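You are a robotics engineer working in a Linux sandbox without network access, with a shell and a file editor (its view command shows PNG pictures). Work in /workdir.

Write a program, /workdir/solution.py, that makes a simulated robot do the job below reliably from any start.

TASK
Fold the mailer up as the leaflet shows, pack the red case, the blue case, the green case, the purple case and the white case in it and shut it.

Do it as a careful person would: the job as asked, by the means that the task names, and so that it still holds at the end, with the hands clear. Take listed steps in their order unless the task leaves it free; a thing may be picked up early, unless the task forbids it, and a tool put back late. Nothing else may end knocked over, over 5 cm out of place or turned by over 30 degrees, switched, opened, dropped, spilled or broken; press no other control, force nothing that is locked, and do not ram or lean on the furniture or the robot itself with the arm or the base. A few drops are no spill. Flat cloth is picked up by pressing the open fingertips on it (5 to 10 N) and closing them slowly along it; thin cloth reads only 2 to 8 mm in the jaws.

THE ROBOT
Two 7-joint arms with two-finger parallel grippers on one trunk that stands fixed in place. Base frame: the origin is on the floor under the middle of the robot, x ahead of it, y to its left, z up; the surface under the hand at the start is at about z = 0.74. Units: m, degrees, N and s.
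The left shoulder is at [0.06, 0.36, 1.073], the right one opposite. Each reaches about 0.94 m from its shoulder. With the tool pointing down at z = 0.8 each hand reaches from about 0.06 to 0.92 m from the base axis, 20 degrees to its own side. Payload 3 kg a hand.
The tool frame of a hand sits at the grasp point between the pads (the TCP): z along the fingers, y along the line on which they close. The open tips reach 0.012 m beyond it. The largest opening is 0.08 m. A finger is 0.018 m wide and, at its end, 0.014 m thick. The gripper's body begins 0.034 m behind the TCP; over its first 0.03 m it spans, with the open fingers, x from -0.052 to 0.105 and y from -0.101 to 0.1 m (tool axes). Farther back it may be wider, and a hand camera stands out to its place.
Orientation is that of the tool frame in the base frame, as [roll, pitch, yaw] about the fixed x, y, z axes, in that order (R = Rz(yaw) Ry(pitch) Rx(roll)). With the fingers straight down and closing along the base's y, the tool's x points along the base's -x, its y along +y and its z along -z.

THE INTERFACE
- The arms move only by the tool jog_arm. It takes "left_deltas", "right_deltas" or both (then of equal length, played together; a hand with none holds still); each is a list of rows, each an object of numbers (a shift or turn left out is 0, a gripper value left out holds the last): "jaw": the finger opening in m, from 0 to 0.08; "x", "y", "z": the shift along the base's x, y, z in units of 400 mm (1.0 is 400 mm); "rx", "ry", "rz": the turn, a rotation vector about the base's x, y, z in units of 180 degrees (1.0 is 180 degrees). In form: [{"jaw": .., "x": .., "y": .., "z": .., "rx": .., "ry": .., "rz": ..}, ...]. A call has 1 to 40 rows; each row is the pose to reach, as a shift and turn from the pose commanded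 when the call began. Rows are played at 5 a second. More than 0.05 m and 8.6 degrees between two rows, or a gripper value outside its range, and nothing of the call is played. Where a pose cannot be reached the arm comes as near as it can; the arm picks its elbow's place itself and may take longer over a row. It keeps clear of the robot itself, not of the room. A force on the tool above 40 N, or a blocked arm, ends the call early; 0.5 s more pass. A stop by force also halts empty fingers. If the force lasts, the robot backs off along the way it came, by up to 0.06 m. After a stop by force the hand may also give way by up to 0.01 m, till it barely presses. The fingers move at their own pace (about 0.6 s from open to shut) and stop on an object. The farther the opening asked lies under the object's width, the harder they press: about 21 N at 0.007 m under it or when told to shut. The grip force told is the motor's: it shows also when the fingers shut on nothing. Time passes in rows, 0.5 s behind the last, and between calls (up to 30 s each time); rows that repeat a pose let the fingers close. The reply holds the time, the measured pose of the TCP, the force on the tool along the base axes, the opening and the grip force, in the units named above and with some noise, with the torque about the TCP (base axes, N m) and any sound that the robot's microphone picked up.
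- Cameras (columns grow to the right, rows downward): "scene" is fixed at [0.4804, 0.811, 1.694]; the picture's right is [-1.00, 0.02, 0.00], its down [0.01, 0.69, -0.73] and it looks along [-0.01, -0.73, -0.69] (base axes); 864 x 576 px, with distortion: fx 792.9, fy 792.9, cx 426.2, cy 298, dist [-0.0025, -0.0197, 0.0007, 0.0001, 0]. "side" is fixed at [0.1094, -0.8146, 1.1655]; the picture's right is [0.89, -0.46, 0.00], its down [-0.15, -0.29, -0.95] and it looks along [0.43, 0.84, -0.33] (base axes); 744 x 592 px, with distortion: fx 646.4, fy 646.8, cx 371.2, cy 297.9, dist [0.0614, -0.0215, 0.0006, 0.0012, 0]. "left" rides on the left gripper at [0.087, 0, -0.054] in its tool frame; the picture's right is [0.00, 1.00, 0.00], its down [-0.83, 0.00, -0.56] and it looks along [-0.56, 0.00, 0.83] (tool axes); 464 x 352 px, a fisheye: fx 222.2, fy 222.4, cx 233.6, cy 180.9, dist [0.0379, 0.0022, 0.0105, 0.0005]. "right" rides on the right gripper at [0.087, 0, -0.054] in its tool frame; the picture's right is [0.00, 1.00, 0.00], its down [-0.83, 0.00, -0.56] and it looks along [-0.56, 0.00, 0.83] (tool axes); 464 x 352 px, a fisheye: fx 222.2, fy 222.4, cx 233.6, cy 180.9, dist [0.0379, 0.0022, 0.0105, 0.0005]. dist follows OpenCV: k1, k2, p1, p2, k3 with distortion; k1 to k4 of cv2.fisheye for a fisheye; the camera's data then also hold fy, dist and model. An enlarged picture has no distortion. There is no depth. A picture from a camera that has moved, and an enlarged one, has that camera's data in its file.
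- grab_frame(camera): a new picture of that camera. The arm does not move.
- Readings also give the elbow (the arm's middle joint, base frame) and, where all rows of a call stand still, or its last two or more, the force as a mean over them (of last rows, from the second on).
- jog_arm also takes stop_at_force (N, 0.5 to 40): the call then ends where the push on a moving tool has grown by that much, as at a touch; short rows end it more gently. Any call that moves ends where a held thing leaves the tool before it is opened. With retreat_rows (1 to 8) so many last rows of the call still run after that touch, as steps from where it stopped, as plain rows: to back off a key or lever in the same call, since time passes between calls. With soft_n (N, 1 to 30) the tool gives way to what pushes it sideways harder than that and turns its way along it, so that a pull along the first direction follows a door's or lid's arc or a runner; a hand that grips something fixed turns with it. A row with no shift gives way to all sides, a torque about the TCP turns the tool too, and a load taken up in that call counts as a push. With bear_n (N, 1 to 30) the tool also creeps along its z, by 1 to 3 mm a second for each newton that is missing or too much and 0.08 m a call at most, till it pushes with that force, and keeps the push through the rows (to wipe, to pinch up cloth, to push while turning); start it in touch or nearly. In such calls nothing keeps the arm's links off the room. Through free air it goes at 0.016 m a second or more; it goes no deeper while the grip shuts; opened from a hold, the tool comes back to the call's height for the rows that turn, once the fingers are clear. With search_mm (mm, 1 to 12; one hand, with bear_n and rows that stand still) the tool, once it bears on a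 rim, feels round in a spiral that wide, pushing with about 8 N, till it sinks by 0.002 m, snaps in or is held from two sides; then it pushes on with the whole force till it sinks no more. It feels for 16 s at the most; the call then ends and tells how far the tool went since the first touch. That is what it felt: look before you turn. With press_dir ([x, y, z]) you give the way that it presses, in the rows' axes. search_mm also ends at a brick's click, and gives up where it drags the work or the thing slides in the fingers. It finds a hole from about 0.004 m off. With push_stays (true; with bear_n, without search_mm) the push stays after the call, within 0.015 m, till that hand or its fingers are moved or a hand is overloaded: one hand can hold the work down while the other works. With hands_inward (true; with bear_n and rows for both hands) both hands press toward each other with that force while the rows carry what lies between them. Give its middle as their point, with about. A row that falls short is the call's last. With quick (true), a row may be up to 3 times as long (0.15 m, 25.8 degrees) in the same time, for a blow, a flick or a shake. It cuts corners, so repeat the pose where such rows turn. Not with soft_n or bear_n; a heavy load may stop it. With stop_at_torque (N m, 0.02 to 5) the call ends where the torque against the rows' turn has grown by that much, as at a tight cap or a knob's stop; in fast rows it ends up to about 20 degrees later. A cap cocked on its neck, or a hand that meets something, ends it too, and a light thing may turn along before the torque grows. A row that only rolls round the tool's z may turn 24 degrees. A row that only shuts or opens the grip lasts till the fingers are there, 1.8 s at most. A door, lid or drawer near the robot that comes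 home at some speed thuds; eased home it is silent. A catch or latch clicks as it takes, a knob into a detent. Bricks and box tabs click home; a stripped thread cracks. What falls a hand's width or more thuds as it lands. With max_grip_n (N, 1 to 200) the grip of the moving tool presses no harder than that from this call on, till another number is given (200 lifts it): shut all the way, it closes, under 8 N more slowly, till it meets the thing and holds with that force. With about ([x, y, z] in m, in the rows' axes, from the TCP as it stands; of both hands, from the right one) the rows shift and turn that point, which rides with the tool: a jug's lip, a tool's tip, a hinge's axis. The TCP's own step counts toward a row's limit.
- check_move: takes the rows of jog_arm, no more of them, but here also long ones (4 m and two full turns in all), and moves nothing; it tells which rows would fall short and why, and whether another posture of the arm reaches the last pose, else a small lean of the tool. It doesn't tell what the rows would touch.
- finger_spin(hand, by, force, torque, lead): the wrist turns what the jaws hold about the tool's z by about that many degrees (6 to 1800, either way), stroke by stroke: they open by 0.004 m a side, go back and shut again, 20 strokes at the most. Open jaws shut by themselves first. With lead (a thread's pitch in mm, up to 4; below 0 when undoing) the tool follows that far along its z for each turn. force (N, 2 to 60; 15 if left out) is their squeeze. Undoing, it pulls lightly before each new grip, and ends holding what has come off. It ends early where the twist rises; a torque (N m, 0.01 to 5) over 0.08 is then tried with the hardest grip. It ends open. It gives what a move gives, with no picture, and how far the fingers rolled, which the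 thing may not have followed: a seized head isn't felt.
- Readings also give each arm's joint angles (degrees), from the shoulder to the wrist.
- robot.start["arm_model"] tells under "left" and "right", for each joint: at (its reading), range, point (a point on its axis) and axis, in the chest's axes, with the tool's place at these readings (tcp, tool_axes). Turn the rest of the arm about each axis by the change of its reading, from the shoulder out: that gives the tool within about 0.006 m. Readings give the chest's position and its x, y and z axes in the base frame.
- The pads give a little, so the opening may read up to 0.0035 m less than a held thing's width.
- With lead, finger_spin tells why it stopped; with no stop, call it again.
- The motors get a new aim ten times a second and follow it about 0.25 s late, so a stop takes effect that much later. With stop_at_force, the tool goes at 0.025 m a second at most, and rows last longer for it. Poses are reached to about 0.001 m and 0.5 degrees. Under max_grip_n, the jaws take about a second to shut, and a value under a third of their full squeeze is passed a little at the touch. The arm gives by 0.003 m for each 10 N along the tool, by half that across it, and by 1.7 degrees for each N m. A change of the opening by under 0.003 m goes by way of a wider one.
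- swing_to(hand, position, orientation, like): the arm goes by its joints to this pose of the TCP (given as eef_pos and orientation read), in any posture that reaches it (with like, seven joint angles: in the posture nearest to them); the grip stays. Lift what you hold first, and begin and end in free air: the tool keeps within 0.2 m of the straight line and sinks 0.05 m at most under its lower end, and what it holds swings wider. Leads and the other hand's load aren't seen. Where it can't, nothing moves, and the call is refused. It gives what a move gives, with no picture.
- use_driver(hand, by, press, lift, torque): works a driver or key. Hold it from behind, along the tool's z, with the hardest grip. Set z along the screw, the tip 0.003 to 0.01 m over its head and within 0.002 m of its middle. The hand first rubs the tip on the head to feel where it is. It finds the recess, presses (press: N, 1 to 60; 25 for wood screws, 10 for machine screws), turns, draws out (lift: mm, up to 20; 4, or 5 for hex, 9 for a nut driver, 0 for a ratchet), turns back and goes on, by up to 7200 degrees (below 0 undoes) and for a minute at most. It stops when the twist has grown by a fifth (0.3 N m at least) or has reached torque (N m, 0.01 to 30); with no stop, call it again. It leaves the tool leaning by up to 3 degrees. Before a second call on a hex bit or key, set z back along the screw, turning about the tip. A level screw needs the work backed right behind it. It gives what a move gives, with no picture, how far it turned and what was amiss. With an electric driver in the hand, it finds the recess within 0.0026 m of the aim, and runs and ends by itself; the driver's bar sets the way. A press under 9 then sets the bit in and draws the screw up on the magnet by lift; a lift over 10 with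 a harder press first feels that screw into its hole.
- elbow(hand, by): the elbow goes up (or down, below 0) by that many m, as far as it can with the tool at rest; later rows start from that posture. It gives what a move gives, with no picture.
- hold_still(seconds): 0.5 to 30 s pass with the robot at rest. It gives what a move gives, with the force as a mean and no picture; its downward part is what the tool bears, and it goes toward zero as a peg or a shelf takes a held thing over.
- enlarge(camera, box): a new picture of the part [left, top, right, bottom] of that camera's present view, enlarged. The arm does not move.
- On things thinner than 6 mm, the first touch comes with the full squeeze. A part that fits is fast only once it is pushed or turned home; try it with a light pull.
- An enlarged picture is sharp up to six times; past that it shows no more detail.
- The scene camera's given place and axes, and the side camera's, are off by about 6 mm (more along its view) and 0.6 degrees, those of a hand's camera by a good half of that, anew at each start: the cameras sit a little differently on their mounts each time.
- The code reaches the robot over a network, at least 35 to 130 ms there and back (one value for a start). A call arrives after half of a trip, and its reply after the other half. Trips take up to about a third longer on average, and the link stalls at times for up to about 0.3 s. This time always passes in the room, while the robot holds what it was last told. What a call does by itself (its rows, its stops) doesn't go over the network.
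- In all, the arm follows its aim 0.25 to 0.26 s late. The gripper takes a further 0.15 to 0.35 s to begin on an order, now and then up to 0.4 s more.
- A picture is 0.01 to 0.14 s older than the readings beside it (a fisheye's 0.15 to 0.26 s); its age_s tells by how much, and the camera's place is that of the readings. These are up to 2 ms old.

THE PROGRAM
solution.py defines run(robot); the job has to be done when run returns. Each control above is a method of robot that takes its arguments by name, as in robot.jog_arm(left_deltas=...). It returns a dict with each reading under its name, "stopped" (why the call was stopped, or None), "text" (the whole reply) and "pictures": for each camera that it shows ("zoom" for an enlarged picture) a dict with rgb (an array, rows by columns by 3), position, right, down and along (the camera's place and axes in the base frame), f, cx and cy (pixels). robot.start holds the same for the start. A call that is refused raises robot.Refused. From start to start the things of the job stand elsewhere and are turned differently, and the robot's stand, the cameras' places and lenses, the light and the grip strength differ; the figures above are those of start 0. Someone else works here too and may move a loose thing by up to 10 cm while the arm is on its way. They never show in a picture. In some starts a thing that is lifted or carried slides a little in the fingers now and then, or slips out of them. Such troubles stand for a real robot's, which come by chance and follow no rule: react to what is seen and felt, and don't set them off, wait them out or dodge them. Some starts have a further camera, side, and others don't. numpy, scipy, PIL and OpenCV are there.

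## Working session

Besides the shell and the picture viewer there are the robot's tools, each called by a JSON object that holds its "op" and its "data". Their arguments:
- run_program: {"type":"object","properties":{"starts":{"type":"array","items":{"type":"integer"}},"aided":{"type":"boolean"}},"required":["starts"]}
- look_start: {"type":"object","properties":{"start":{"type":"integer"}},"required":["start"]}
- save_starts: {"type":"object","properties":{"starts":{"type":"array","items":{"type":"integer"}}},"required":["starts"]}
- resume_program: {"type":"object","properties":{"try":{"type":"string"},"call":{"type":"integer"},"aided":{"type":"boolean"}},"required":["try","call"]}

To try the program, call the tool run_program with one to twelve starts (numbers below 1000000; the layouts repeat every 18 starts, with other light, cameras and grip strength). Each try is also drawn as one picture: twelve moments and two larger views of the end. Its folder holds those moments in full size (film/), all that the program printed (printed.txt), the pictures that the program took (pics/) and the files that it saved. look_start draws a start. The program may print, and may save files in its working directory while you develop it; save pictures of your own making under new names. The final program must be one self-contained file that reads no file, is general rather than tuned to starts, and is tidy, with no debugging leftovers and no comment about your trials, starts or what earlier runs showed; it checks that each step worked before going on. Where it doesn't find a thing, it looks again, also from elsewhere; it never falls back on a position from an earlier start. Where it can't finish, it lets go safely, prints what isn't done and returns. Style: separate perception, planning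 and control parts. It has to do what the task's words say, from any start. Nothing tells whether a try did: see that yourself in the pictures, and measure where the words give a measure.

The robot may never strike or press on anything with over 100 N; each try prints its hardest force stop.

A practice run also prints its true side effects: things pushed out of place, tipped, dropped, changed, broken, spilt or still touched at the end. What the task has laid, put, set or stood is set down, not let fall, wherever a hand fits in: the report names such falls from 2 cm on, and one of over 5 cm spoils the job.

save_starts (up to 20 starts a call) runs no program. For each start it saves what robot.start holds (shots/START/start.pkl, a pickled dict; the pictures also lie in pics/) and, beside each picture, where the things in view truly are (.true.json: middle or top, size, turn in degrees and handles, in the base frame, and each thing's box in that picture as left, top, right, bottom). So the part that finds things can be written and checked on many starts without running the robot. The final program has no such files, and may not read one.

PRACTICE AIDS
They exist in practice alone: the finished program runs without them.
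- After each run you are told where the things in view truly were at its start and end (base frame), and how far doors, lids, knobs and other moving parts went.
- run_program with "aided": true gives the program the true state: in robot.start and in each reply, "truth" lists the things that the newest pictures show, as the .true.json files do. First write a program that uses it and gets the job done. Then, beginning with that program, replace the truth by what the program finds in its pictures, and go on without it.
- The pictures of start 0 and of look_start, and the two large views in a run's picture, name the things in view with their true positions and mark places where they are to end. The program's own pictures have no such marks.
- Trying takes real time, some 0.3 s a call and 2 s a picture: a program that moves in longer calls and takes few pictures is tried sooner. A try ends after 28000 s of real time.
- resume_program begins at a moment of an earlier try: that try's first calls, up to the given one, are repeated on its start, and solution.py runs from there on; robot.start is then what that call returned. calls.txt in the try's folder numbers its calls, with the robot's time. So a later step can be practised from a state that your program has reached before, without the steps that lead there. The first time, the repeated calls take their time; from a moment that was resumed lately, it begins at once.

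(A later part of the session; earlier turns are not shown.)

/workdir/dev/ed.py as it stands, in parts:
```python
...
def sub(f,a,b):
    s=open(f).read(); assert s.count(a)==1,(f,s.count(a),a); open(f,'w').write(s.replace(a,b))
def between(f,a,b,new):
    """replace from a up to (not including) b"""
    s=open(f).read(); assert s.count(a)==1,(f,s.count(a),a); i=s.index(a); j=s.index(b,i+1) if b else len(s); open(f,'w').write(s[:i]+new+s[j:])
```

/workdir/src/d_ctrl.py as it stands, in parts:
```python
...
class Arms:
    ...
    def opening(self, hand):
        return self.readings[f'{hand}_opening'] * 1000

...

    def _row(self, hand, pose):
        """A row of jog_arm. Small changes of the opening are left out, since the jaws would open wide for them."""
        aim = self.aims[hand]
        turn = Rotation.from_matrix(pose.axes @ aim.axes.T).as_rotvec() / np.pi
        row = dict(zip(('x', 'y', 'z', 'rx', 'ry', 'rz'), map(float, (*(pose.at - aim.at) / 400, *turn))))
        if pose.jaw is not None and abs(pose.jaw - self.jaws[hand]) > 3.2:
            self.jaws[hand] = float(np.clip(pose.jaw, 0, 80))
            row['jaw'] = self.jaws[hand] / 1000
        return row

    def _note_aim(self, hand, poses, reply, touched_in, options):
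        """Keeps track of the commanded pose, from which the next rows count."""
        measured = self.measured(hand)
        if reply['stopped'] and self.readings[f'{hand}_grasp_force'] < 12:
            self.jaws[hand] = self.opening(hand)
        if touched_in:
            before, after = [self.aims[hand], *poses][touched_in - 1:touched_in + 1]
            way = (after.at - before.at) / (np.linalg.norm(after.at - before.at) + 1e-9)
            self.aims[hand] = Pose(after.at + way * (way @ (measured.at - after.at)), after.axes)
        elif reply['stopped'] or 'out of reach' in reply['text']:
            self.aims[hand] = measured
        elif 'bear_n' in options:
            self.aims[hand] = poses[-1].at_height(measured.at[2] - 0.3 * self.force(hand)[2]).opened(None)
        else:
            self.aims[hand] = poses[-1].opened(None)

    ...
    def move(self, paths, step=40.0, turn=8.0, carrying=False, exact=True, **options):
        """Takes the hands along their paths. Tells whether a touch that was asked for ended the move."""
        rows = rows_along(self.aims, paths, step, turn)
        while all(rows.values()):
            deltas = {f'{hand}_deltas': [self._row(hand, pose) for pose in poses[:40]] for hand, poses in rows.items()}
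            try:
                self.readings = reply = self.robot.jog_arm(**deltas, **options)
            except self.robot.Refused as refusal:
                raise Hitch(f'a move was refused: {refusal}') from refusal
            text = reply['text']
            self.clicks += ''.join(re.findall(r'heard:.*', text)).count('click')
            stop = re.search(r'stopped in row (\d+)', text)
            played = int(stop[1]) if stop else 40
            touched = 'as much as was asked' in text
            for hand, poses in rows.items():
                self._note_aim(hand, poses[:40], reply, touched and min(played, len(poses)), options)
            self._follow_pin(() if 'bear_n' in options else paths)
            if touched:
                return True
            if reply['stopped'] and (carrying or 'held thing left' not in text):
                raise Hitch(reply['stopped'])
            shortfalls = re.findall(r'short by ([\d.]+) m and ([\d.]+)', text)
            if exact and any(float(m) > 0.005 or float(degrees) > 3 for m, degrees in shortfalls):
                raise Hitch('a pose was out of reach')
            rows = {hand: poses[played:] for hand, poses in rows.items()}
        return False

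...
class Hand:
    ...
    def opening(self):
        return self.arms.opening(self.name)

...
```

```bash
cd /workdir && cat src/e_job.py; cat mk; cat dev/debug.py
```

```text
# ======================================================================================================================
# The job
# ======================================================================================================================

class Unfinished(Exception):
    """The job cannot be taken further."""


class Job:
    def __init__(self, robot):
        self.arms = Arms(robot)
        self.mailer = self.table = self.station = None
        self.cases, self.packed = {}, {}

    def stages(self):
        return [('finding the mailer and the cases', self.survey),
                ('folding up the sides', self.fold_sides),
                ('bringing the mailer to the edge of the table', self.go_to_station),
                ('folding in the ears', self.fold_ears),
                ('folding and latching the front wall', self.fold_front),
                ('folding the wings', self.fold_wings),
                ('folding the flap and the back wall', self.fold_back),
                ('packing the cases', self.pack),
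                ('shutting the lid', self.shut)]

    # ---- Looking ----

    def views(self, middle, spread, height, inward=False, lean=0.0):
        """Pictures from both hands, held on either side of a place."""
        with suppress(Hitch):
            self.arms.travel({hand: Pose(vec(middle[0], middle[1] + side * spread, height), tool(90 * side if inward else 180, lean), 80)
                              for hand, side in (('left', 1), ('right', -1))})
        views = [self.arms.view(hand) for hand in SHOULDER]
        self.arms.raise_elbows()
        return views

    def wide_views(self, x=580):
        return self.views((x, 0), 150, 330, lean=-12)

    def near_views(self, focus=PIVOT):
        return self.views(placed(focus, self.mailer.pose), 130, TRAVEL_HEIGHT, inward=True)

    def low_views(self):
        return self.views(placed(PIVOT, self.mailer.pose) - (60, 0), 130, 150)

    def survey(self):
        for x in 580, 480, 680:
            views = self.wide_views(x)
            fit = fit_mailer(views, search_mailer(views, Mailer(vec(600, 0, 0)), range(-180, 180, 6)))
            self.mailer = fit.mailer
            if fit.matched > 0.3:
                views += self.low_views() + self.near_views()
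                fit = fit_mailer(views, self.mailer, calibrate=True)
                self.mailer, self.arms.mounts = fit.mailer, fit.mounts
                self.cases = find_cases(views, CASES, vec(620, 0), vec(300, 420))
                self.table = map_table(views, self.mailer, self.cases.values())
                if fit.matched > 0.75 and self.table:
                    break
        else:
            raise Unfinished('the mailer or the edge of the table was not found')
        for name in CASES:
            if name not in self.cases:
                self.search_case(name)
        self.station = choose_station(self.table, self.mailer)

    def look(self, *unsure):
        """Measures where the mailer and the loose cases are now, and the folds that have just been worked on."""
        views = []
        focus = vec(0, np.clip(PANELS[unsure[0]].hinge[1], -40, 100)) if {'front wall', 'flap'} & set(unsure) else PIVOT
        for vantage in partial(self.near_views, focus), self.low_views, self.wide_views:
            views += vantage()
            fit = refit_mailer(views, self.mailer, unsure)
            if fit.matched > 0.6:
                self.mailer = fit.mailer
                for name, case in self.cases.items():
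                    self.cases.update(find_cases(views, [name], case.pose[:2], 110))
                return
        raise Unfinished('the mailer could not be made out')

    def search_case(self, name):
        """Looks all over the table for a case that is not where it was thought to be."""
        middle = placed(PIVOT, self.mailer.pose)
        for vantage in [self.near_views, self.wide_views] + [partial(self.views, (x, middle[1]), 210, 200) for x in (700, 560, 430)]:
            found = find_cases(vantage(), [name], vec(620, 0), vec(300, 420))
            if found:
                self.cases.update(found)
                return
        raise Unfinished(f'the {name} case was not found')

    # ---- Trying ----

    def hands(self, side=None):
        """The hand on a side of the mailer and the other one, in a frame in which that side is +x."""
        side = side or lead_side(self.station)
        frame = Frame(self.mailer.pose, side)
        return [Hand(self.arms, hand_at(self.mailer.pose, s), frame) for s in (side, -side)]

    def make_way(self, hand, poses):
        if goals := self.arms.way_for(hand, poses):
            self.arms.move({other: [self.arms.aims[other].at_height(200), goal] for other, goal in goals.items()})

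    def let_go(self):
        """Opens fingers that hold card, and lifts the working hand off while the mailer is still held down."""
        for name in SHOULDER:
            hand = Hand(self.arms, name)
            with suppress(Hitch):
                if self.arms.readings[f'{name}_grasp_force'] > 5 and hand.opening > 0.8:
                    hand.grip(hand.opening + 18)
                if self.arms.pinned and self.arms.pinned[0] != name:
                    hand.go(hand.aim.at_height(max(hand.aim.at[2], 110)), step=15)

    def attempt(self, action, expected, done, tries=4):
        """Repeats an action, which should leave the folds as expected, till a look shows that it is done."""
        for _ in range(tries):
            if done():
                return
            self.make_room()
            try:
                action()
            except Hitch as hitch:
                print(f'Looking again: {hitch}')
            self.let_go()
            self.mailer = self.mailer.moved(folds=expected)
            self.look(*expected)
        if not done():
            raise Unfinished(f'it did not work in {tries} tries')

    def fold(self, name):
        return self.mailer.folds.get(name, 0)

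    # ---- Folding ----

    def fold_sides(self):
        for side in 1, -1:
            name = f'side{side:+}'

            def action():
                lead, helper = self.hands(side)
                helper.pin_card(0, 28)
                fold_panel(lead, 96.5, 0, 37.5, self.fold(name), 160, 12)

            self.attempt(action, {name: 93, f'front ear{side:+}': -36, f'back ear{side:+}': -36}, lambda: self.fold(name) > 76, 6)

    def fold_ears(self):
        for side in 1, -1:
            ears = {f'front ear{side:+}': -1, f'back ear{side:+}': 1}

            def action():
                lead, helper = self.hands(side)
                helper.pin_card(0, 24, 44)
                for name, end in ears.items():
                    if self.fold(name) < 74:
                        fold_ear(lead, end)
                right_side(lead)

            self.attempt(action, dict.fromkeys(ears, 87), lambda: min(map(self.fold, ears)) >= 74)

    def at_station(self):
        off = self.mailer.pose - self.station
        return abs(self.table.depth(self.mailer.pose[:2]) - 85) < 9 and np.hypot(*off[:2]) < 25 and abs(wrap(off[2])) < 5

    def go_to_station(self):
        def action():
            slide = plan_slide(self.mailer.pose, self.station)
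            self.make_way(slide.hand, [Frame(pose).to_table(slide.grip) for pose in [self.mailer.pose, *slide.poses[::-4][::-1]]])
            slide_mailer(self.arms, self.mailer, slide)
            self.mailer = self.mailer.moved(self.station)

        self.attempt(action, {}, self.at_station)

    def fold_front(self):
        clicks = self.arms.clicks

        def action():
            lead, helper = self.hands()
            helper.pin_card(85, 26, 80)
            raise_front(lead, *map(self.fold, ('front wall', 'wall top', 'inner wall')))
            press_inner_wall(lead)
            squeeze_front(lead)
            helper.go(helper.aim.at_height(70), Pose(vec(-170, 60, TRAVEL_HEIGHT), tool(180)))
            latch_front(lead, lambda: self.arms.clicks >= clicks + 2)

        self.attempt(action, {'front wall': 90, 'wall top': 82, 'inner wall': 97}, lambda: self.fold('front wall') > 80)

    def fold_wings(self):
        for side in 1, -1:
            name = f'wing{side:+}'

            def action():
                lead, helper = self.hands(side)
                helper.pin_card(155, 28, 40)
                fold_panel(lead, 91.8, 155, 30, self.fold(name), 158, 10)

            self.attempt(action, {name: 95}, lambda: self.fold(name) > 80, 6)

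    def fold_back(self):
        def flap():
            lead, helper = self.hands()
            hold_front_wall(helper, 4.5)
            crease_flap(lead)
            tip_mailer(helper, 0)

        def back_wall():
            lead, helper = self.hands()
            hold_front_wall(helper, 4.5)
            raise_back_wall(lead, helper)

        self.attempt(flap, {'flap': 65}, lambda: self.fold('flap') > 45)
        self.attempt(back_wall, {'back wall': 24}, lambda: self.fold('back wall') > 14)

    def shut(self):
        def action():
            lead, helper = self.hands()
            lower_lid(lead, helper, self.fold('back wall'))
            tuck_flap(lead)
            lead.go(lead.aim.shifted(z=25), step=5)

        self.attempt(action, {'back wall': 90, 'lid': 90}, lambda: self.fold('lid') > 84, 1)

    # ---- Moving cases ----

    def reserved(self):
        """Distance of each cell of the table from the room that the folding still needs."""
        if self.at_station():
            polygons = [placed(STATION_ROOM, self.mailer.pose)]
        else:
            narrow = self.mailer.moved(folds={'side+1': 90, 'side-1': 90})
            polygons = [placed(STATION_ROOM, self.station)] + plan_slide(self.mailer.pose, self.station).swept(narrow)
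        if min(self.fold('side+1'), self.fold('side-1')) <= 76:
            polygons += [placed(SIDES_ROOM, self.mailer.pose)]
        if self.fold('front wall') < 20:
            polygons += [placed(EARS_ROOM, pose) for pose in (self.mailer.pose, self.station)]
        return clearance(self.table.grid, self.table.grid.mask(polygons))

    def obstacles(self, name):
        return Obstacles(self.table, self.mailer, [case for case in self.cases.values() if case.name != name])

    def make_room(self):
        """Moves loose cases out of the way of the folding."""
        for _ in range(12):
            reserved = self.reserved()
            in_the_way = [name for name, case in self.cases.items() if self.table.grid.value(reserved, case.outline()).min() < 4]
            if not in_the_way:
                return
            name = min(in_the_way, key=lambda name: choose_grasp(self.cases[name], self.obstacles(name))[1])
            try:
                self.park(name, reserved)
            except Hitch as hitch:
                print(f'Looking again: {hitch}')
                self.look()
        raise Unfinished('the cases could not be moved out of the way')

    def approach(self, name):
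        """Brings a hand over a case, as its own camera then sees it. Returns the grasp."""
        for _ in range(6):
            case = self.cases[name]
            grasp = choose_grasp(case, self.obstacles(name))[0]
            self.arms.travel({grasp.hand: grasp.pose(case.pose, 80, 52)})
            seen = find_cases([self.arms.view(grasp.hand)], [name], case.pose[:2], 110).get(name)
            if not seen:
                self.search_case(name)
                continue
            self.cases[name] = seen
            turn = wrap(seen.pose[2] - grasp.azimuth, 90)
            if np.linalg.norm(seen.pose[:2] - case.pose[:2]) < 10 and abs(turn) < 10:
                return replace(grasp, azimuth=grasp.azimuth + turn)
        raise Hitch(f'the {name} case was not where it had been seen')

    def park(self, name, reserved):
        grasp = self.approach(name)
        case = self.cases[name]
        parking = choose_parking(self.table, case, grasp.hand, self.obstacles(name), reserved)
        if parking is None:
            raise Unfinished(f'there is no room to put the {name} case aside')
        place, azimuth = parking[0], grasp.azimuth if grasp.lean else parking[1]
        goal = replace(grasp, azimuth=azimuth).pose(place, GRIP_HEIGHT)
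        self.make_way(grasp.hand, [goal])
        move_case(Hand(self.arms, grasp.hand), grasp.pose(case.pose, GRIP_HEIGHT), [], goal)
        self.cases[name] = Case(name, vec(*place, azimuth))

    def pack(self):
        for name in CASES:
            for _ in range(5):
                try:
                    self.pack_case(name)
                    break
                except Hitch as hitch:
                    print(f'Looking again: {hitch}')
                    self.look()
            else:
                raise Unfinished(f'the {name} case could not be packed')
        self.look()

    def pack_case(self, name):
        if choose_grasp(self.cases[name], self.obstacles(name))[0].lean > 2:
            self.park(name, self.reserved())
        grasp = self.approach(name)
        case = self.cases[name]
        free = [slot for slot in SLOTS if all(np.linalg.norm(placed(slot, self.mailer.pose) - packed.pose[:2]) > 25
                                              for packed in self.packed.values())]
        slot = min(free, key=lambda slot: (not slot[0], np.linalg.norm(placed(slot, self.mailer.pose) - case.pose[:2])))
        azimuth = self.mailer.pose[2] - 90 if slot[0] else self.mailer.pose[2] + 180 * (grasp.hand != hand_at(self.mailer.pose, 1))
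        goal = Pose(vec(*placed(slot, self.mailer.pose), GRIP_HEIGHT + CARD), tool(azimuth))
        way = [grasp.pose(point, CARRY_HEIGHT) for point in way_round_lid(self.mailer, case.pose)]
        self.make_way(grasp.hand, [*way, goal])
        move_case(Hand(self.arms, grasp.hand), grasp.pose(case.pose, GRIP_HEIGHT), way, goal)
        self.packed[name] = replace(self.cases.pop(name), pose=vec(*goal.at[:2], azimuth))


def run(robot):
    job = Job(robot)
    stages = job.stages()
    for number, (_, stage) in enumerate(stages):
        try:
            stage()
        except (Unfinished, Hitch) as trouble:
            job.let_go()
            print(f'Stopped, since {trouble}. Not done: ' + '; '.join(name for name, _ in stages[number:]) + '.')
            return
    print('The mailer is folded, packed and shut.')
#!/usr/bin/env python3
"""mk final | mk dev [last] | mk dev last run first [extra.py]"""
import sys,glob,pickle,zlib,base64
src=''.join(open(f).read() for f in sorted(glob.glob('/workdir/src/[a-e]_*.py')))
a=sys.argv[1:]; extra=''.join(open(x).read() for x in a if x.endswith('.py')); a=[x for x in a if not x.endswith('.py')]
if a[0]=='dev':
    last=int(a[1]) if len(a)>1 else 8; first=0; st=None
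    if len(a)>2:
        d=glob.glob('/workdir/runs/'+a[2]+'*')[0]; first=int(a[3]); S=pickle.load(open(d+'/states.pkl','rb'))[first]
        st=base64.b64encode(zlib.compress(pickle.dumps(S))).decode(); print('resume',d,'call',S['n'])
    src+=open('/workdir/dev/debug.py').read()+f'FIRST,LAST,STATE={first},{last},{st!r}\n'+extra
compile(src,'solution.py','exec'); open('/workdir/solution.py','w').write(src)


# ---------------- development wrapper ----------------
import pickle, sys, base64, time, traceback
np.set_printoptions(precision=1, suppress=True, linewidth=220)
LOG=open('log.txt','w')
def log(*a): print(*a,file=LOG); LOG.flush()
TN={'front wall':'front wall','wall top':'wall top','inner wall':'inner wall','back wall':'back wall','lid':'lid','flap':'lid flap'}
for _s,_w in ((1,'right'),(-1,'left')):
    TN.update({f'side{_s:+}':_w+' side',f'front ear{_s:+}':_w+' front ear',f'back ear{_s:+}':_w+' back ear',f'wing{_s:+}':_w+' lid wing'})
def short(n): return ''.join(w[0] for w in n.replace('+1','').replace('-1','').split())+('+' if '+' in n else '-' if '-' in n else '')
class Spy:
    def __init__(s,robot,n=0):
        s.r=robot; s.Refused=robot.Refused; s.n=n; s.T={}; s.now={}; s.job=None; s.last={}; s.t=0
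        s.start=robot.start
        if 'left_eef_pos' not in s.start: s.start=robot.hold_still(seconds=.5); s.n+=1
        s.take(s.start)
    def take(s,r):
        s.now={t['name']:t for t in r.get('truth') or []}; s.T.update(s.now); s.t=r.get('time',s.t)
    def truth(s):
        m=s.T.get('mailer')
        if not m: return None
        return Mailer(vec(*np.array(m['centre'][:2])*1000,m['yaw']),{k:s.T['mailer '+v]['now'] for k,v in TN.items() if 'mailer '+v in s.T})
    def __getattr__(s,name):
        def call(**kw):
            r=getattr(s.r,name)(**kw); s.n+=1; s.take(r)
            if 'time' not in r: return r
            f=sys._getframe(1); names=[]; fr=None
            while f:
                c=f.f_code.co_name; o=f.f_locals.get('self')
                if isinstance(o,Hand) and fr is None: fr=o.frame
                if c not in ('move','go','run','attempt','call','<lambda>','action') and f.f_code.co_filename==Job.look.__code__.co_filename: names.append(c)
                f=f.f_back
            fr=fr or (Frame(s.job.mailer.pose) if s.job and s.job.mailer else Frame())
            o=f"{s.n} {s.t:.0f}s {'<'.join(names[:2])}"
            for h in SHOULDER:
                if h+'_deltas' in kw or np.linalg.norm(r[h+'_wrist_force'])>2.5:
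                    p=fr.turn.T@(np.array(r[h+'_eef_pos'])*1000-TABLE_Z*UP-fr.origin); F=fr.turn.T@np.array(r.get(h+'_mean force',r[h+'_wrist_force']))
                    o+=f" |{h[0]} {p[0]:.0f},{p[1]:.1f},{p[2]:.1f} F{F[0]:.0f},{F[1]:.0f},{F[2]:.0f} j{r[h+'_opening']*1000:.1f}" if h+'_deltas' in kw else f" |{h[0]} y{p[1]:.1f} F{np.linalg.norm(F):.0f}"
            if name=='swing_to' or 'other arm' in r['text']: o+=' J'+str([np.round(r[h+'_joint angles']).astype(int).tolist() for h in SHOULDER])
            m=s.truth()
            if m:
                ch={k:v for k,v in m.folds.items() if abs(v-s.last.get(k,0))>=2}; s.last.update(ch)
                o+=' | '+' '.join(f'{short(k)}={v:.0f}' for k,v in ch.items())
                if 'pose' not in s.last or np.abs(wrap(m.pose-s.last['pose'])).max()>1.5 or abs(s.T['mailer']['tilt']-s.last['tilt'])>1.5:
                    s.last['pose']=m.pose; s.last['tilt']=s.T['mailer']['tilt']; q=fr.turn.T@(vec(*m.pose[:2],0)-fr.origin); o+=f" M{q[0]:.1f},{q[1]:.1f},{m.pose[2]:.0f} t{s.last['tilt']}"
            extra=[l.replace('out of reach, approached as far as the arm can','OOR').replace('the force on the tool passed its limit','passed its').replace('(the readings are from after the stop); the commanded pose is now the measured one','')[:130] for l in r['text'].split('\n') if l.strip() and not l.startswith(('left_','right_','time:','chest','left joints','right joints','stops so far'))]
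            extra=['touch' if 'as much as was asked' in l else l for l in extra]
            log(o,*extra); return r
        return call
    def snap(s,name,cam='side',at=(0,0,30),size=300):
        try: c=s.r.grab_frame(camera=cam)['pictures'][cam]
        except s.Refused: cam='scene'; c=s.r.grab_frame(camera=cam)['pictures'][cam]
        m=s.truth() or s.job.mailer; d=vec(*placed(at[:2],m.pose),at[2]+TABLE_Z)/1000-c['position']; z=d@c['along']
        u=c['cx']+c['f']*(d@c['right'])/z; v=c['cy']+c['f']*(d@c['down'])/z
        H,W=c['rgb'].shape[:2]; w=c['f']*size/2000/z; hh=w*H/W; u=np.clip(u,w,W-w); v=np.clip(v,hh,H-hh)
        im=np.ascontiguousarray(s.r.enlarge(camera=cam,box=[int(u-w),int(v-hh),int(u+w),int(v+hh)])['pictures']['zoom']['rgb'][...,::-1]); s.n+=2
        cv2.putText(im,name,(5,22),0,0.7,(0,255,255),2); cv2.imwrite(f's_{s.n:03d}.png',im)
TRUE_FOLDS=False; SPY=None; VIEWS=[]
_view=Arms.view
def view(self,hand):
    v=_view(self,hand); VIEWS.append(dict(n=SPY.n,hand=hand,pic={k:x for k,x in v.picture.items()},opening=self.opening(hand),mount=v.mount,grey=v.grey,T=dict(SPY.T),guess=SPY.job.mailer and (SPY.job.mailer.pose,SPY.job.mailer.folds))); return v
Arms.view=view
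_refit=refit_mailer
def refit_mailer(views,guess,unsure=()):
    t=time.process_time(); f=_refit(views,guess,unsure); m=SPY.truth(); o=f'  FIT {len(views)}v matched {f.matched:.2f} cpu {time.process_time()-t:.1f}'
    if m: o+=f' err {wrap(f.mailer.pose-m.pose)} '+' '.join(f"{short(k)}={v:.0f}/{m.folds.get(k,-99):.0f}" for k,v in f.mailer.folds.items() if k in unsure or abs(v-m.folds.get(k,0))>6)
    else: o+=f' {f.mailer.pose} '+' '.join(f"{short(k)}={f.mailer.folds[k]:.0f}" for k in unsure)
    if m and TRUE_FOLDS: f.mailer.folds.update({k:max(0,m.folds[k]) for k in f.mailer.folds if k in m.folds}); f.matched=max(f.matched,.61)
    log(o); return f
_find=find_cases
def find_cases(views,names,centre,reach,*a,**k):
    F=_find(views,names,centre,reach,*a,**k); o=''
    for n in names:
        t=SPY.T.get(n+' case'); c=F.get(n)
        if c is None:
            if len(views)!=2: o+=f' {n}:none'
        elif t:
            e=np.linalg.norm(c.pose[:2]-np.array(t['centre'][:2])*1000); a_=wrap(c.pose[2]-t['yaw'],90)
            if e>3 or abs(a_)>4 or len(views)==1: o+=f' {n}:{c.pose[:2].round()} m{c.merit:.2f} e{e:.1f} a{a_:.0f}'
    if o: log('  CASES',o)
    return F
_print=print
def print(*a,**k):
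    _print(*a,**k)
    if 'file' not in k: _print('  PRINT',*a,file=LOG)
def state(job):
    plain=lambda o:{k:v for k,v in vars(o).items()}
    t=job.table
    return dict(mailer=job.mailer and plain(job.mailer),cases={n:plain(c) for n,c in job.cases.items()},packed={n:plain(c) for n,c in job.packed.items()},
        table=t and (np.packbits(t.free),t.edge),mounts=job.arms.mounts,greys=job.arms.greys,n=SPY.n,
        rest={k:v for k,v in vars(job).items() if k not in ('arms','mailer','cases','packed','table')})
def restore(job,S):
    job.mailer=Mailer(**S['mailer']); job.cases={n:Case(**c) for n,c in S['cases'].items()}; job.packed={n:Case(**c) for n,c in S['packed'].items()}
    g=Grid((200,-600),(1100,600),3.0); job.table=Table(g,np.unpackbits(S['table'][0])[:g.shape[0]*g.shape[1]].reshape(g.shape).astype(bool),S['table'][1])
    job.arms.mounts=S['mounts']; job.arms.greys=S['greys']; vars(job).update(S['rest'])
def run(robot):
    global SPY
    import zlib
    S=STATE and pickle.loads(zlib.decompress(base64.b64decode(STATE)))
    SPY=Spy(robot,S['n'] if S else 0); SPY.job=job=Job(SPY); states={}
    if S: restore(job,S)
    try:
        for k,(name,stage) in list(enumerate(job.stages()))[FIRST:LAST+1]:
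            states[k]=state(job); log(f'#### {k} {name} (call {SPY.n}, {SPY.t:.0f} s)'); stage()
            if k==0: log('  mailer',job.mailer.pose,'edge',job.table.edge,'station',job.station,'lead',lead_side(job.station))
        states[LAST+1]=state(job); log('#### END',SPY.n,f'{SPY.t:.0f} s')
    except (Unfinished,Hitch) as e:
        log('#### FAILED',e); print('FAILED',e); job.let_go()
    except Exception:
        log('#### CRASH',traceback.format_exc()); raise
    finally:
        pickle.dump(states,open('states.pkl','wb')); pickle.dump(VIEWS,open('views.pkl','wb'))
        m=SPY.truth()
        if m: log('  TRUE',' '.join(f'{short(k)}={v:.0f}' for k,v in m.folds.items()),'|',' '.join(f"{n[0]}{Frame(m.pose).from_table(Pose(np.array(SPY.T[n+' case']['centre'])*1000-740*UP,np.eye(3))).at.round()}" for n in CASES if n+' case' in SPY.T))
```

```bash
cd /workdir && cat > /tmp/e1.py <<'EOF'
exec(open('dev/ed.py').read())
between(D,'    def _row(self','    def _note_aim','''    def _deltas(self, hand, poses):
        """Rows for jog_arm. Small changes of the opening are left out, since the jaws would open wide for them."""
        aim, jaw, rows = self.aims[hand], self.jaws[hand], []
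        for pose in poses:
            turn = Rotation.from_matrix(pose.axes @ aim.axes.T).as_rotvec() / np.pi
            rows.append(dict(zip(('x', 'y', 'z', 'rx', 'ry', 'rz'), map(float, (*(pose.at - aim.at) / 400, *turn)))))
            if pose.jaw is not None and abs(pose.jaw - jaw) > 3.2:
                jaw = float(np.clip(pose.jaw, 0, 80))
                rows[-1]['jaw'] = jaw / 1000
        return rows

    def _note_jaw(self, hand, played, stopped):
        """Keeps track of the ordered opening; a stop halts empty fingers where they are."""
        self.jaws[hand] = [self.jaws[hand], *(row['jaw'] * 1000 for row in played if 'jaw' in row)][-1]
        if stopped and self.readings[f'{hand}_grasp_force'] < 12:
            self.jaws[hand] = self.opening(hand)

''')
sub(D,'''        if reply['stopped'] and self.readings[f'{hand}_grasp_force'] < 12:
            self.jaws[hand] = self.opening(hand)
        if touched_in''','''        if touched_in''')
sub(D,"[self._row(hand, pose) for pose in poses[:40]] for hand","self._deltas(hand, poses[:40]) for hand")
sub(D,'''                self._note_aim(hand, poses[:40]''','''                self._note_jaw(hand, deltas[f'{hand}_deltas'][:played], reply['stopped'])
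                self._note_aim(hand, poses[:40]''')
s=open('dev/debug.py').read()
s=s.replace("j{r[h+'_opening']*1000:.1f}\"","j{r[h+'_opening']*1000:.1f}/{r[h+'_grasp_force']:.0f}\"")
open('dev/debug.py','w').write(s)
EOF
python3 /tmp/e1.py; cat dev/ed.py; grep -n "_note_jaw\|_deltas" src/d_ctrl.py; grep -n "def _note_aim" -B3 -A5 src/d_ctrl.py; ./mk dev 8
```

```text
B,C,D,J,A='src/b_see.py','src/c_plan.py','src/d_ctrl.py','src/e_job.py','src/a_geom.py'
def sub(f,a,b):
    s=open(f).read(); assert s.count(a)==1,(f,s.count(a),a); open(f,'w').write(s.replace(a,b))
def between(f,a,b,new):
    """replace from a up to (not including) b"""
    s=open(f).read(); assert s.count(a)==1,(f,s.count(a),a); i=s.index(a); j=s.index(b,i+1) if b else len(s); open(f,'w').write(s[:i]+new+s[j:])
66:    def _deltas(self, hand, poses):
77:    def _note_jaw(self, hand, played, stopped):
106:            deltas = {f'{hand}_deltas': self._deltas(hand, poses[:40]) for hand, poses in rows.items()}
117:                self._note_jaw(hand, deltas[f'{hand}_deltas'][:played], reply['stopped'])
80-        if stopped and self.readings[f'{hand}_grasp_force'] < 12:
81-            self.jaws[hand] = self.opening(hand)
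82-
83:    def _note_aim(self, hand, poses, reply, touched_in, options):
84-        """Keeps track of the commanded pose, from which the next rows count."""
85-        measured = self.measured(hand)
86-        if touched_in:
87-            before, after = [self.aims[hand], *poses][touched_in - 1:touched_in + 1]
88-            way = (after.at - before.at) / (np.linalg.norm(after.at - before.at) + 1e-9)
```

{"op": "run_program", "data": {"starts": [4,13,7,10], "aided": true}}

```text
start 4: the program ran to its end; ended at 771 s after 333 calls; force stops 0; side effects: none; picture: runs/069_start4/film.png
truly, at the start (base frame, m): mailer middle [0.547, 0.011, 0.741], turned -76.0 degrees; red case middle [0.559, 0.287, 0.753], turned -109.0 degrees; mailer inside top [0.549, 0.012, 0.743], turned -76.0 degrees; blue case middle [0.748, 0.236, 0.753], turned 63.0 degrees; green case middle [0.633, 0.238, 0.753], turned -141.0 degrees; purple case middle [0.435, -0.18, 0.753], turned -25.0 degrees; white case middle [0.752, -0.123, 0.753], turned 8.0 degrees; mailer right back ear middle [0.647, -0.083, 0.741], turned to 0.0 degrees (shut 90.0, open 0.0); mailer right side middle [0.575, -0.101, 0.741], turned to 0.0 degrees (shut 90.0, open 0.0); mailer right lid wing middle [0.716, -0.056, 0.741], turned to 0.0 degrees (shut 90.0, open 0.0); wooden cloth tray middle [0.564, -0.32, 0.76], turned -90.0 degrees; mailer right front ear middle [0.501, -0.118, 0.741], turned to 0.0 degrees (shut 90.0, open 0.0); mailer back wall middle [0.621, 0.029, 0.741], turned to -0.0 degrees (shut 90.0, open 0.0); mailer lid middle [0.689, 0.045, 0.741], turned to -0.0 degrees (shut 90.0, open 0.0); casting flask middle [0.734, 0.48, 0.816], turned 90.0 degrees;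 mailer lid flap middle [0.752, 0.061, 0.741], turned to 0.0 degrees (shut 90.0, open 0.0)
truly, at the end (base frame, m): mailer middle [0.44, 0.039, 0.741], turned -93.0 degrees; red case middle [0.468, 0.083, 0.756], turned -2.0 degrees; mailer inside top [0.441, 0.039, 0.743], turned -93.0 degrees; blue case middle [0.425, 0.086, 0.756], turned 87.0 degrees; green case middle [0.464, -0.009, 0.756], turned -93.0 degrees; purple case middle [0.42, -0.004, 0.756], turned -93.0 degrees; white case middle [0.443, 0.041, 0.756], turned 86.0 degrees; mailer left lid wing middle [0.448, 0.129, 0.767], turned to 95.5 degrees (shut 90.0, open 0.0); mailer right lid wing middle [0.441, -0.052, 0.767], turned to 95.5 degrees (shut 90.0, open 0.0); mailer left side middle [0.444, 0.135, 0.76], turned to 90.5 degrees (shut 90.0, open 0.0); mailer left back ear middle [0.496, 0.111, 0.76], turned to 90.0 degrees (shut 90.0, open 0.0); mailer right back ear middle [0.49, -0.038, 0.759], turned to 89.3 degrees (shut 90.0, open 0.0); mailer right side middle [0.435, -0.057, 0.76], turned to 91.7 degrees (shut 90.0, open 0.0); mailer left front ear middle [0.389, 0.114, 0.76], turned to 89.5 degrees (shut 90.0, open 0.0); mailer lid middle [0.447, 0.038, 0.78], turned to 92.6 degrees (shut 90.0, open 0.0); mailer right front ear middle [0.383, -0.032, 0.759], turned to 89.5 degrees (shut 90.0, open 0.0)
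truly, parts that move: mailer right back ear turns from 90 (shut) to 0 (open) degrees: 0 at the start, -68.6 to 152 on the way, 89.3 at the end; mailer right side turns from 90 (shut) to 0 (open) degrees: 0 at the start, 0 to 157.2 on the way, 91.7 at the end; mailer right lid wing turns from 90 (shut) to 0 (open) degrees: 0 at the start, 0 to 160.1 on the way, 95.5 at the end; mailer right front ear turns from 90 (shut) to 0 (open) degrees: 0 at the start, -68.6 to 152.5 on the way, 89.5 at the end; mailer back wall turns from 90 (shut) to 0 (open) degrees: -0 at the start, -5.1 to 25.9 on the way, 25.8 at the end; mailer lid turns from 90 (shut) to 0 (open) degrees: -0 at the start, -1.1 to 93.3 on the way, 92.6 at the end; mailer lid flap turns from 90 (shut) to 0 (open) degrees: 0 at the start, 0 to 120.2 on the way, 86 at the end; mailer left back ear turns from 90 (shut) to 0 (open) degrees: 0 at the start, -68.7 to 161.1 on the way, 90 at the end

start 13: the program ran to its end; ended at 914 s after 399 calls; force stops 0; side effects: none; picture: runs/069_start13/film.png
truly, at the start (base frame, m): mailer middle [0.659, -0.095, 0.741], turned -107.0 degrees; red case middle [0.594, 0.107, 0.753], turned -44.0 degrees; mailer inside top [0.661, -0.095, 0.743], turned -107.0 degrees; blue case middle [0.77, 0.106, 0.753], turned -120.0 degrees; green case middle [0.7, 0.118, 0.753], turned -161.0 degrees; purple case middle [0.859, -0.291, 0.753], turned -78.0 degrees; white case middle [0.731, -0.323, 0.753], turned -137.0 degrees; mailer right side middle [0.625, -0.205, 0.741], turned to 0.0 degrees (shut 90.0, open 0.0); mailer right back ear middle [0.696, -0.227, 0.741], turned to 0.0 degrees (shut 90.0, open 0.0); mailer right front ear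 middle [0.552, -0.182, 0.741], turned to 0.0 degrees (shut 90.0, open 0.0); mailer right lid wing middle [0.769, -0.239, 0.741], turned to 0.0 degrees (shut 90.0, open 0.0); mailer left front ear middle [0.62, 0.037, 0.741], turned to 0.0 degrees (shut 90.0, open 0.0); wooden cloth tray middle [0.714, -0.47, 0.76], turned -90.0 degrees; mailer back wall middle [0.731, -0.117, 0.741], turned to -0.0 degrees (shut 90.0, open 0.0); mailer front wall middle [0.587, -0.073, 0.741], turned to -0.0 degrees (shut 90.0, open 0.0); mailer wall top middle [0.566, -0.066, 0.741], turned to -0.0 degrees (shut 90.0, open 0.0)
truly, at the end (base frame, m): mailer middle [0.561, -0.085, 0.741], turned -100.0 degrees; red case middle [0.548, -0.035, 0.756], turned -100.0 degrees; mailer inside top [0.562, -0.085, 0.743], turned -100.0 degrees; blue case middle [0.596, -0.043, 0.756], turned 171.0 degrees; green case middle [0.579, -0.135, 0.756], turned -99.0 degrees; purple case middle [0.537, -0.127, 0.756], turned 171.0 degrees; white case middle [0.565, -0.085, 0.756], turned -9.0 degrees; mailer right lid wing middle [0.615, -0.187, 0.825], turned to 93.3 degrees (shut 90.0, open 0.0); mailer left lid wing middle [0.645, -0.007, 0.825], turned to 93.4 degrees (shut 90.0, open 0.0); mailer lid flap middle [0.634, -0.097, 0.88], turned to 64.5 degrees (shut 90.0, open 0.0); mailer lid middle [0.643, -0.099, 0.822], turned to 35.6 degrees (shut 90.0, open 0.0); mailer right back ear middle [0.6, -0.168, 0.76], turned to 93.4 degrees (shut 90.0, open 0.0); mailer left back ear middle [0.625, -0.02, 0.76], turned to 92.1 degrees (shut 90.0, open 0.0); mailer left side middle [0.577, 0.01, 0.76], turned to 90.2 degrees (shut 90.0, open 0.0); mailer right side middle [0.545, -0.18, 0.76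], turned to 90.3 degrees (shut 90.0, open 0.0); mailer back wall middle [0.628, -0.096, 0.756], turned to 50.9 degrees (shut 90.0, open 0.0)
truly, parts that move: mailer right side turns from 90 (shut) to 0 (open) degrees: 0 at the start, 0 to 156.9 on the way, 90.3 at the end; mailer right back ear turns from 90 (shut) to 0 (open) degrees: 0 at the start, -67.6 to 162.5 on the way, 93.4 at the end; mailer right front ear turns from 90 (shut) to 0 (open) degrees: 0 at the start, -67.6 to 143.1 on the way, 89.5 at the end; mailer right lid wing turns from 90 (shut) to 0 (open) degrees: 0 at the start, 0 to 156.7 on the way, 93.3 at the end; mailer left front ear turns from 90 (shut) to 0 (open) degrees: 0 at the start, -54.9 to 146.6 on the way, 89.5 at the end; mailer back wall turns from 90 (shut) to 0 (open) degrees: -0 at the start, -3.8 to 90.8 on the way, 50.9 at the end; mailer front wall turns from 90 (shut) to 0 (open) degrees: -0 at the start, -0 to 91 on the way, 89.2 at the end; mailer wall top turns from 90 (shut) to 0 (open) degrees: -0 at the start, -0 to 98.7 on the way, 81.8 at the end
Looking again: the finger slipped over the edge of the card
Looking again: a pose was out of reach
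Looking again: a pose was out of reach
Looking again: a pose was out of reach
FAILED it did not work in 1 tries

start 7: the program ran to its end; ended at 601 s after 265 calls; force stops 1, the hardest at 40 N; side effects: none; picture: runs/069_start7/film.png
truly, at the start (base frame, m): mailer middle [0.642, 0.082, 0.741], turned -83.0 degrees; red case middle [0.598, 0.284, 0.753], turned -169.0 degrees; mailer inside top [0.643, 0.083, 0.743], turned -83.0 degrees; blue case middle [0.788, 0.307, 0.753], turned 107.0 degrees; green case middle [0.861, 0.273, 0.753], turned 75.0 degrees; purple case middle [0.737, -0.12, 0.753], turned -52.0 degrees; white case middle [0.659, -0.12, 0.753], turned -176.0 degrees; mailer right front ear middle [0.58, -0.041, 0.741], turned to 0.0 degrees (shut 90.0, open 0.0); mailer right side middle [0.655, -0.032, 0.741], turned to 0.0 degrees (shut 90.0, open 0.0); mailer inner wall middle [0.524, 0.068, 0.741], turned to -0.0 degrees (shut 90.0, open 0.0); mailer left front ear middle [0.553, 0.188, 0.741], turned to 0.0 degrees (shut 90.0, open 0.0); mailer wall top middle [0.545, 0.071, 0.741], turned to -0.0 degrees (shut 90.0, open 0.0); mailer front wall middle [0.567, 0.074, 0.741], turned to -0.0 degrees (shut 90.0, open 0.0); wooden cloth tray middle [0.714, -0.27, 0.76], turned -90.0 degrees; mailer left side middle [0.628, 0.197, 0.741], turned to 0.0 degrees (shut 90.0, open 0.0); mailer right back ear middle [0.729, -0.023, 0.741], turned to 0.0 degrees (shut 90.0, open 0.0)
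truly, at the end (base frame, m): mailer middle [0.613, 0.09, 0.741], turned -95.0 degrees; red case middle [0.598, 0.284, 0.753], turned -169.0 degrees; mailer inside top [0.615, 0.09, 0.743], turned -95.0 degrees; blue case middle [0.788, 0.307, 0.753], turned 107.0 degrees; green case middle [0.861, 0.273, 0.753], turned 75.0 degrees; purple case middle [0.737, -0.12, 0.753], turned -52.0 degrees; white case middle [0.659, -0.12, 0.753], turned -176.0 degrees; mailer right side middle [0.605, -0.006, 0.76], turned to 89.5 degrees (shut 90.0, open 0.0); mailer right front ear middle [0.552, 0.021, 0.76], turned to 86.4 degrees (shut 90.0, open 0.0); mailer left front ear middle [0.566, 0.168, 0.76], turned to 86.5 degrees (shut 90.0, open 0.0); mailer left side middle [0.622, 0.186, 0.76], turned to 89.8 degrees (shut 90.0, open 0.0); mailer inner wall middle [0.545, 0.096, 0.79], turned to 70.6 degrees (shut 90.0, open 0.0); mailer right back ear middle [0.66, 0.01, 0.76], turned to 90.0 degrees (shut 90.0, open 0.0); mailer wall top middle [0.533, 0.097, 0.774], turned to 13.4 degrees (shut 90.0, open 0.0); mailer left back ear middle [0.673, 0.16, 0.76], turned to 90.4 degrees (shut 90.0, open 0.0); mailer front wall middle [0.546, 0.096, 0.756], turned to 52.7 degrees (shut 90.0, open 0.0)
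truly, parts that move: mailer right front ear turns from 90 (shut) to 0 (open) degrees: 0 at the start, -62.7 to 147.1 on the way, 86.4 at the end; mailer right side turns from 90 (shut) to 0 (open) degrees: 0 at the start, 0 to 155.4 on the way, 89.5 at the end; mailer inner wall turns from 90 (shut) to 0 (open) degrees: -0 at the start, -0 to 119.6 on the way, 70.6 at the end; mailer left front ear turns from 90 (shut) to 0 (open) degrees: 0 at the start, -68.7 to 148.2 on the way, 86.5 at the end; mailer wall top turns from 90 (shut) to 0 (open) degrees: -0 at the start, -14.6 to 98.7 on the way, 13.4 at the end; mailer front wall turns from 90 (shut) to 0 (open) degrees: -0 at the start, -0 to 91.6 on the way, 52.7 at the end; mailer left side turns from 90 (shut) to 0 (open) degrees: 0 at the start, 0 to 157.3 on the way, 89.8 at the end; mailer right back ear turns from 90 (shut) to 0 (open) degrees: 0 at the start, -62.7 to 156.7 on the way, 90 at the end
Looking again: stopped in row 2 (right hand): the force on the tool passed its limit at 40 N (the readings are from after the stop); the commanded pose is now the measured one
Looking again: the inner wall would not go down
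Looking again: the inner wall would not go down
Looking again: the inner wall did not come up against the front wall
FAILED it did not work in 4 tries

start 10: the program ran to its end; ended at 796 s after 347 calls; force stops 0; side effects: none; picture: runs/069_start10/film.png
truly, at the start (base frame, m): mailer middle [0.6, -0.054, 0.741], turned -79.0 degrees; red case middle [0.487, 0.157, 0.753], turned 23.0 degrees; mailer inside top [0.601, -0.053, 0.743], turned -79.0 degrees; blue case middle [0.717, 0.18, 0.753], turned 103.0 degrees; green case middle [0.788, 0.208, 0.753], turned -72.0 degrees; purple case middle [0.496, -0.229, 0.753], turned -119.0 degrees; white case middle [0.822, -0.175, 0.753], turned -138.0 degrees; wooden cloth tray middle [0.614, -0.37, 0.76], turned -90.0 degrees; claw ring pattern middle [0.611, 0.437, 0.766], turned -99.0 degrees; mailer right front ear middle [0.548, -0.181, 0.741], turned to 0.0 degrees (shut 90.0, open 0.0); mailer right side middle [0.622, -0.167, 0.741], turned to 0.0 degrees (shut 90.0, open 0.0); claw ring pattern middle [0.611, 0.479, 0.766], turned -87.0 degrees; mailer right back ear middle [0.695, -0.152, 0.741], turned to 0.0 degrees (shut 90.0, open 0.0); mailer left side middle [0.577, 0.059, 0.741], turned to 0.0 degrees (shut 90.0, open 0.0); mailer left front ear middle [0.503, 0.044, 0.741], turned to 0.0 degrees (shut 90.0, open 0.0); mailer left back ear middle [0.65, 0.073, 0.741], turned to 0.0 degrees (shut 90.0, open 0.0)
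truly, at the end (base frame, m): mailer middle [0.471, -0.021, 0.741], turned -102.0 degrees; red case middle [0.468, 0.027, 0.756], turned -12.0 degrees; mailer inside top [0.473, -0.021, 0.743], turned -102.0 degrees; blue case middle [0.51, 0.018, 0.756], turned 78.0 degrees; green case middle [0.49, -0.073, 0.756], turned -12.0 degrees; purple case middle [0.448, -0.058, 0.756], turned -101.0 degrees; white case middle [0.478, -0.024, 0.756], turned -102.0 degrees; mailer right lid wing middle [0.522, -0.125, 0.825], turned to 94.2 degrees (shut 90.0, open 0.0); mailer left lid wing middle [0.56, 0.053, 0.825], turned to 94.5 degrees (shut 90.0, open 0.0); mailer lid flap middle [0.545, -0.037, 0.88], turned to 63.2 degrees (shut 90.0, open 0.0); mailer lid middle [0.553, -0.038, 0.822], turned to 34.9 degrees (shut 90.0, open 0.0); mailer right back ear middle [0.507, -0.105, 0.76], turned to 91.0 degrees (shut 90.0, open 0.0); mailer left back ear middle [0.538, 0.042, 0.76], turned to 94.6 degrees (shut 90.0, open 0.0); mailer left side middle [0.492, 0.073, 0.76], turned to 90.5 degrees (shut 90.0, open 0.0); mailer right side middle [0.451, -0.115, 0.76], turned to 90.2 degrees (shut 90.0, open 0.0); mailer back wall middle [0.538, -0.035, 0.756], turned to 50.8 degrees (shut 90.0, open 0.0)
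truly, parts that move: mailer right front ear turns from 90 (shut) to 0 (open) degrees: 0 at the start, -45.7 to 146.5 on the way, 89.5 at the end; mailer right side turns from 90 (shut) to 0 (open) degrees: 0 at the start, 0 to 150.5 on the way, 90.2 at the end; mailer right back ear turns from 90 (shut) to 0 (open) degrees: 0 at the start, -45.6 to 158.5 on the way, 91 at the end; mailer left side turns from 90 (shut) to 0 (open) degrees: 0 at the start, -0.1 to 157.1 on the way, 90.5 at the end; mailer left front ear turns from 90 (shut) to 0 (open) degrees: 0 at the start, -68.2 to 129 on the way, 89.5 at the end; mailer left back ear turns from 90 (shut) to 0 (open) degrees: 0 at the start, -68.1 to 166.3 on the way, 94.6 at the end; mailer front wall turns from 90 (shut) to 0 (open) degrees: -0 at the start, -0 to 91.9 on the way, 89.3 at the end; mailer wall top turns from 90 (shut) to 0 (open) degrees: -0 at the start, -0 to 98.7 on the way, 80.2 at the end
FAILED it did not work in 1 tries
```

```bash
cd /workdir && ./lg 069_start4 'shutting' | tail -42; echo; ./lg 069_start10 'shutting' | tail -40
```

```text
== 069_start4

== 069_start10
```

```bash
cd /workdir && cat lg; ./lg 069_start4 'shut' | tail -42; echo; grep -n '####' runs/069_start10/log.txt
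```

```text
#!/bin/bash
# lg run [stage-regex] : log of stages; lg run : summary
for d in /workdir/runs/$1*; do echo "== $(basename $d)"
if [ -z "$2" ]; then grep -E '^#### (FAILED|END|CRASH)|PRINT|  mailer|TRUE|passed its|blocked|leant|out of reach|OOR|heard: .*thud|held thing|^ *File|Error' $d/log.txt | cut -c1-200
else awk -v p="^#### ($2) " '/^####/{on=($0~p)} on' $d/log.txt | grep -vE "${3:-travel|lift:}" | cut -c1-190; fi; done
== 069_start4

1:#### 0 finding the mailer and the cases (call 0, 0 s)
6:#### 1 folding up the sides (call 9, 10 s)
54:#### 2 bringing the mailer to the edge of the table (call 57, 142 s)
63:#### 3 folding in the ears (call 66, 164 s)
136:#### 4 folding and latching the front wall (call 141, 339 s)
176:#### 5 folding the wings (call 181, 428 s)
224:#### 6 folding the flap and the back wall (call 229, 554 s)
257:#### 7 packing the cases (call 263, 624 s)
314:#### 8 shutting the lid (call 320, 741 s)
341:#### FAILED it did not work in 1 tries
```

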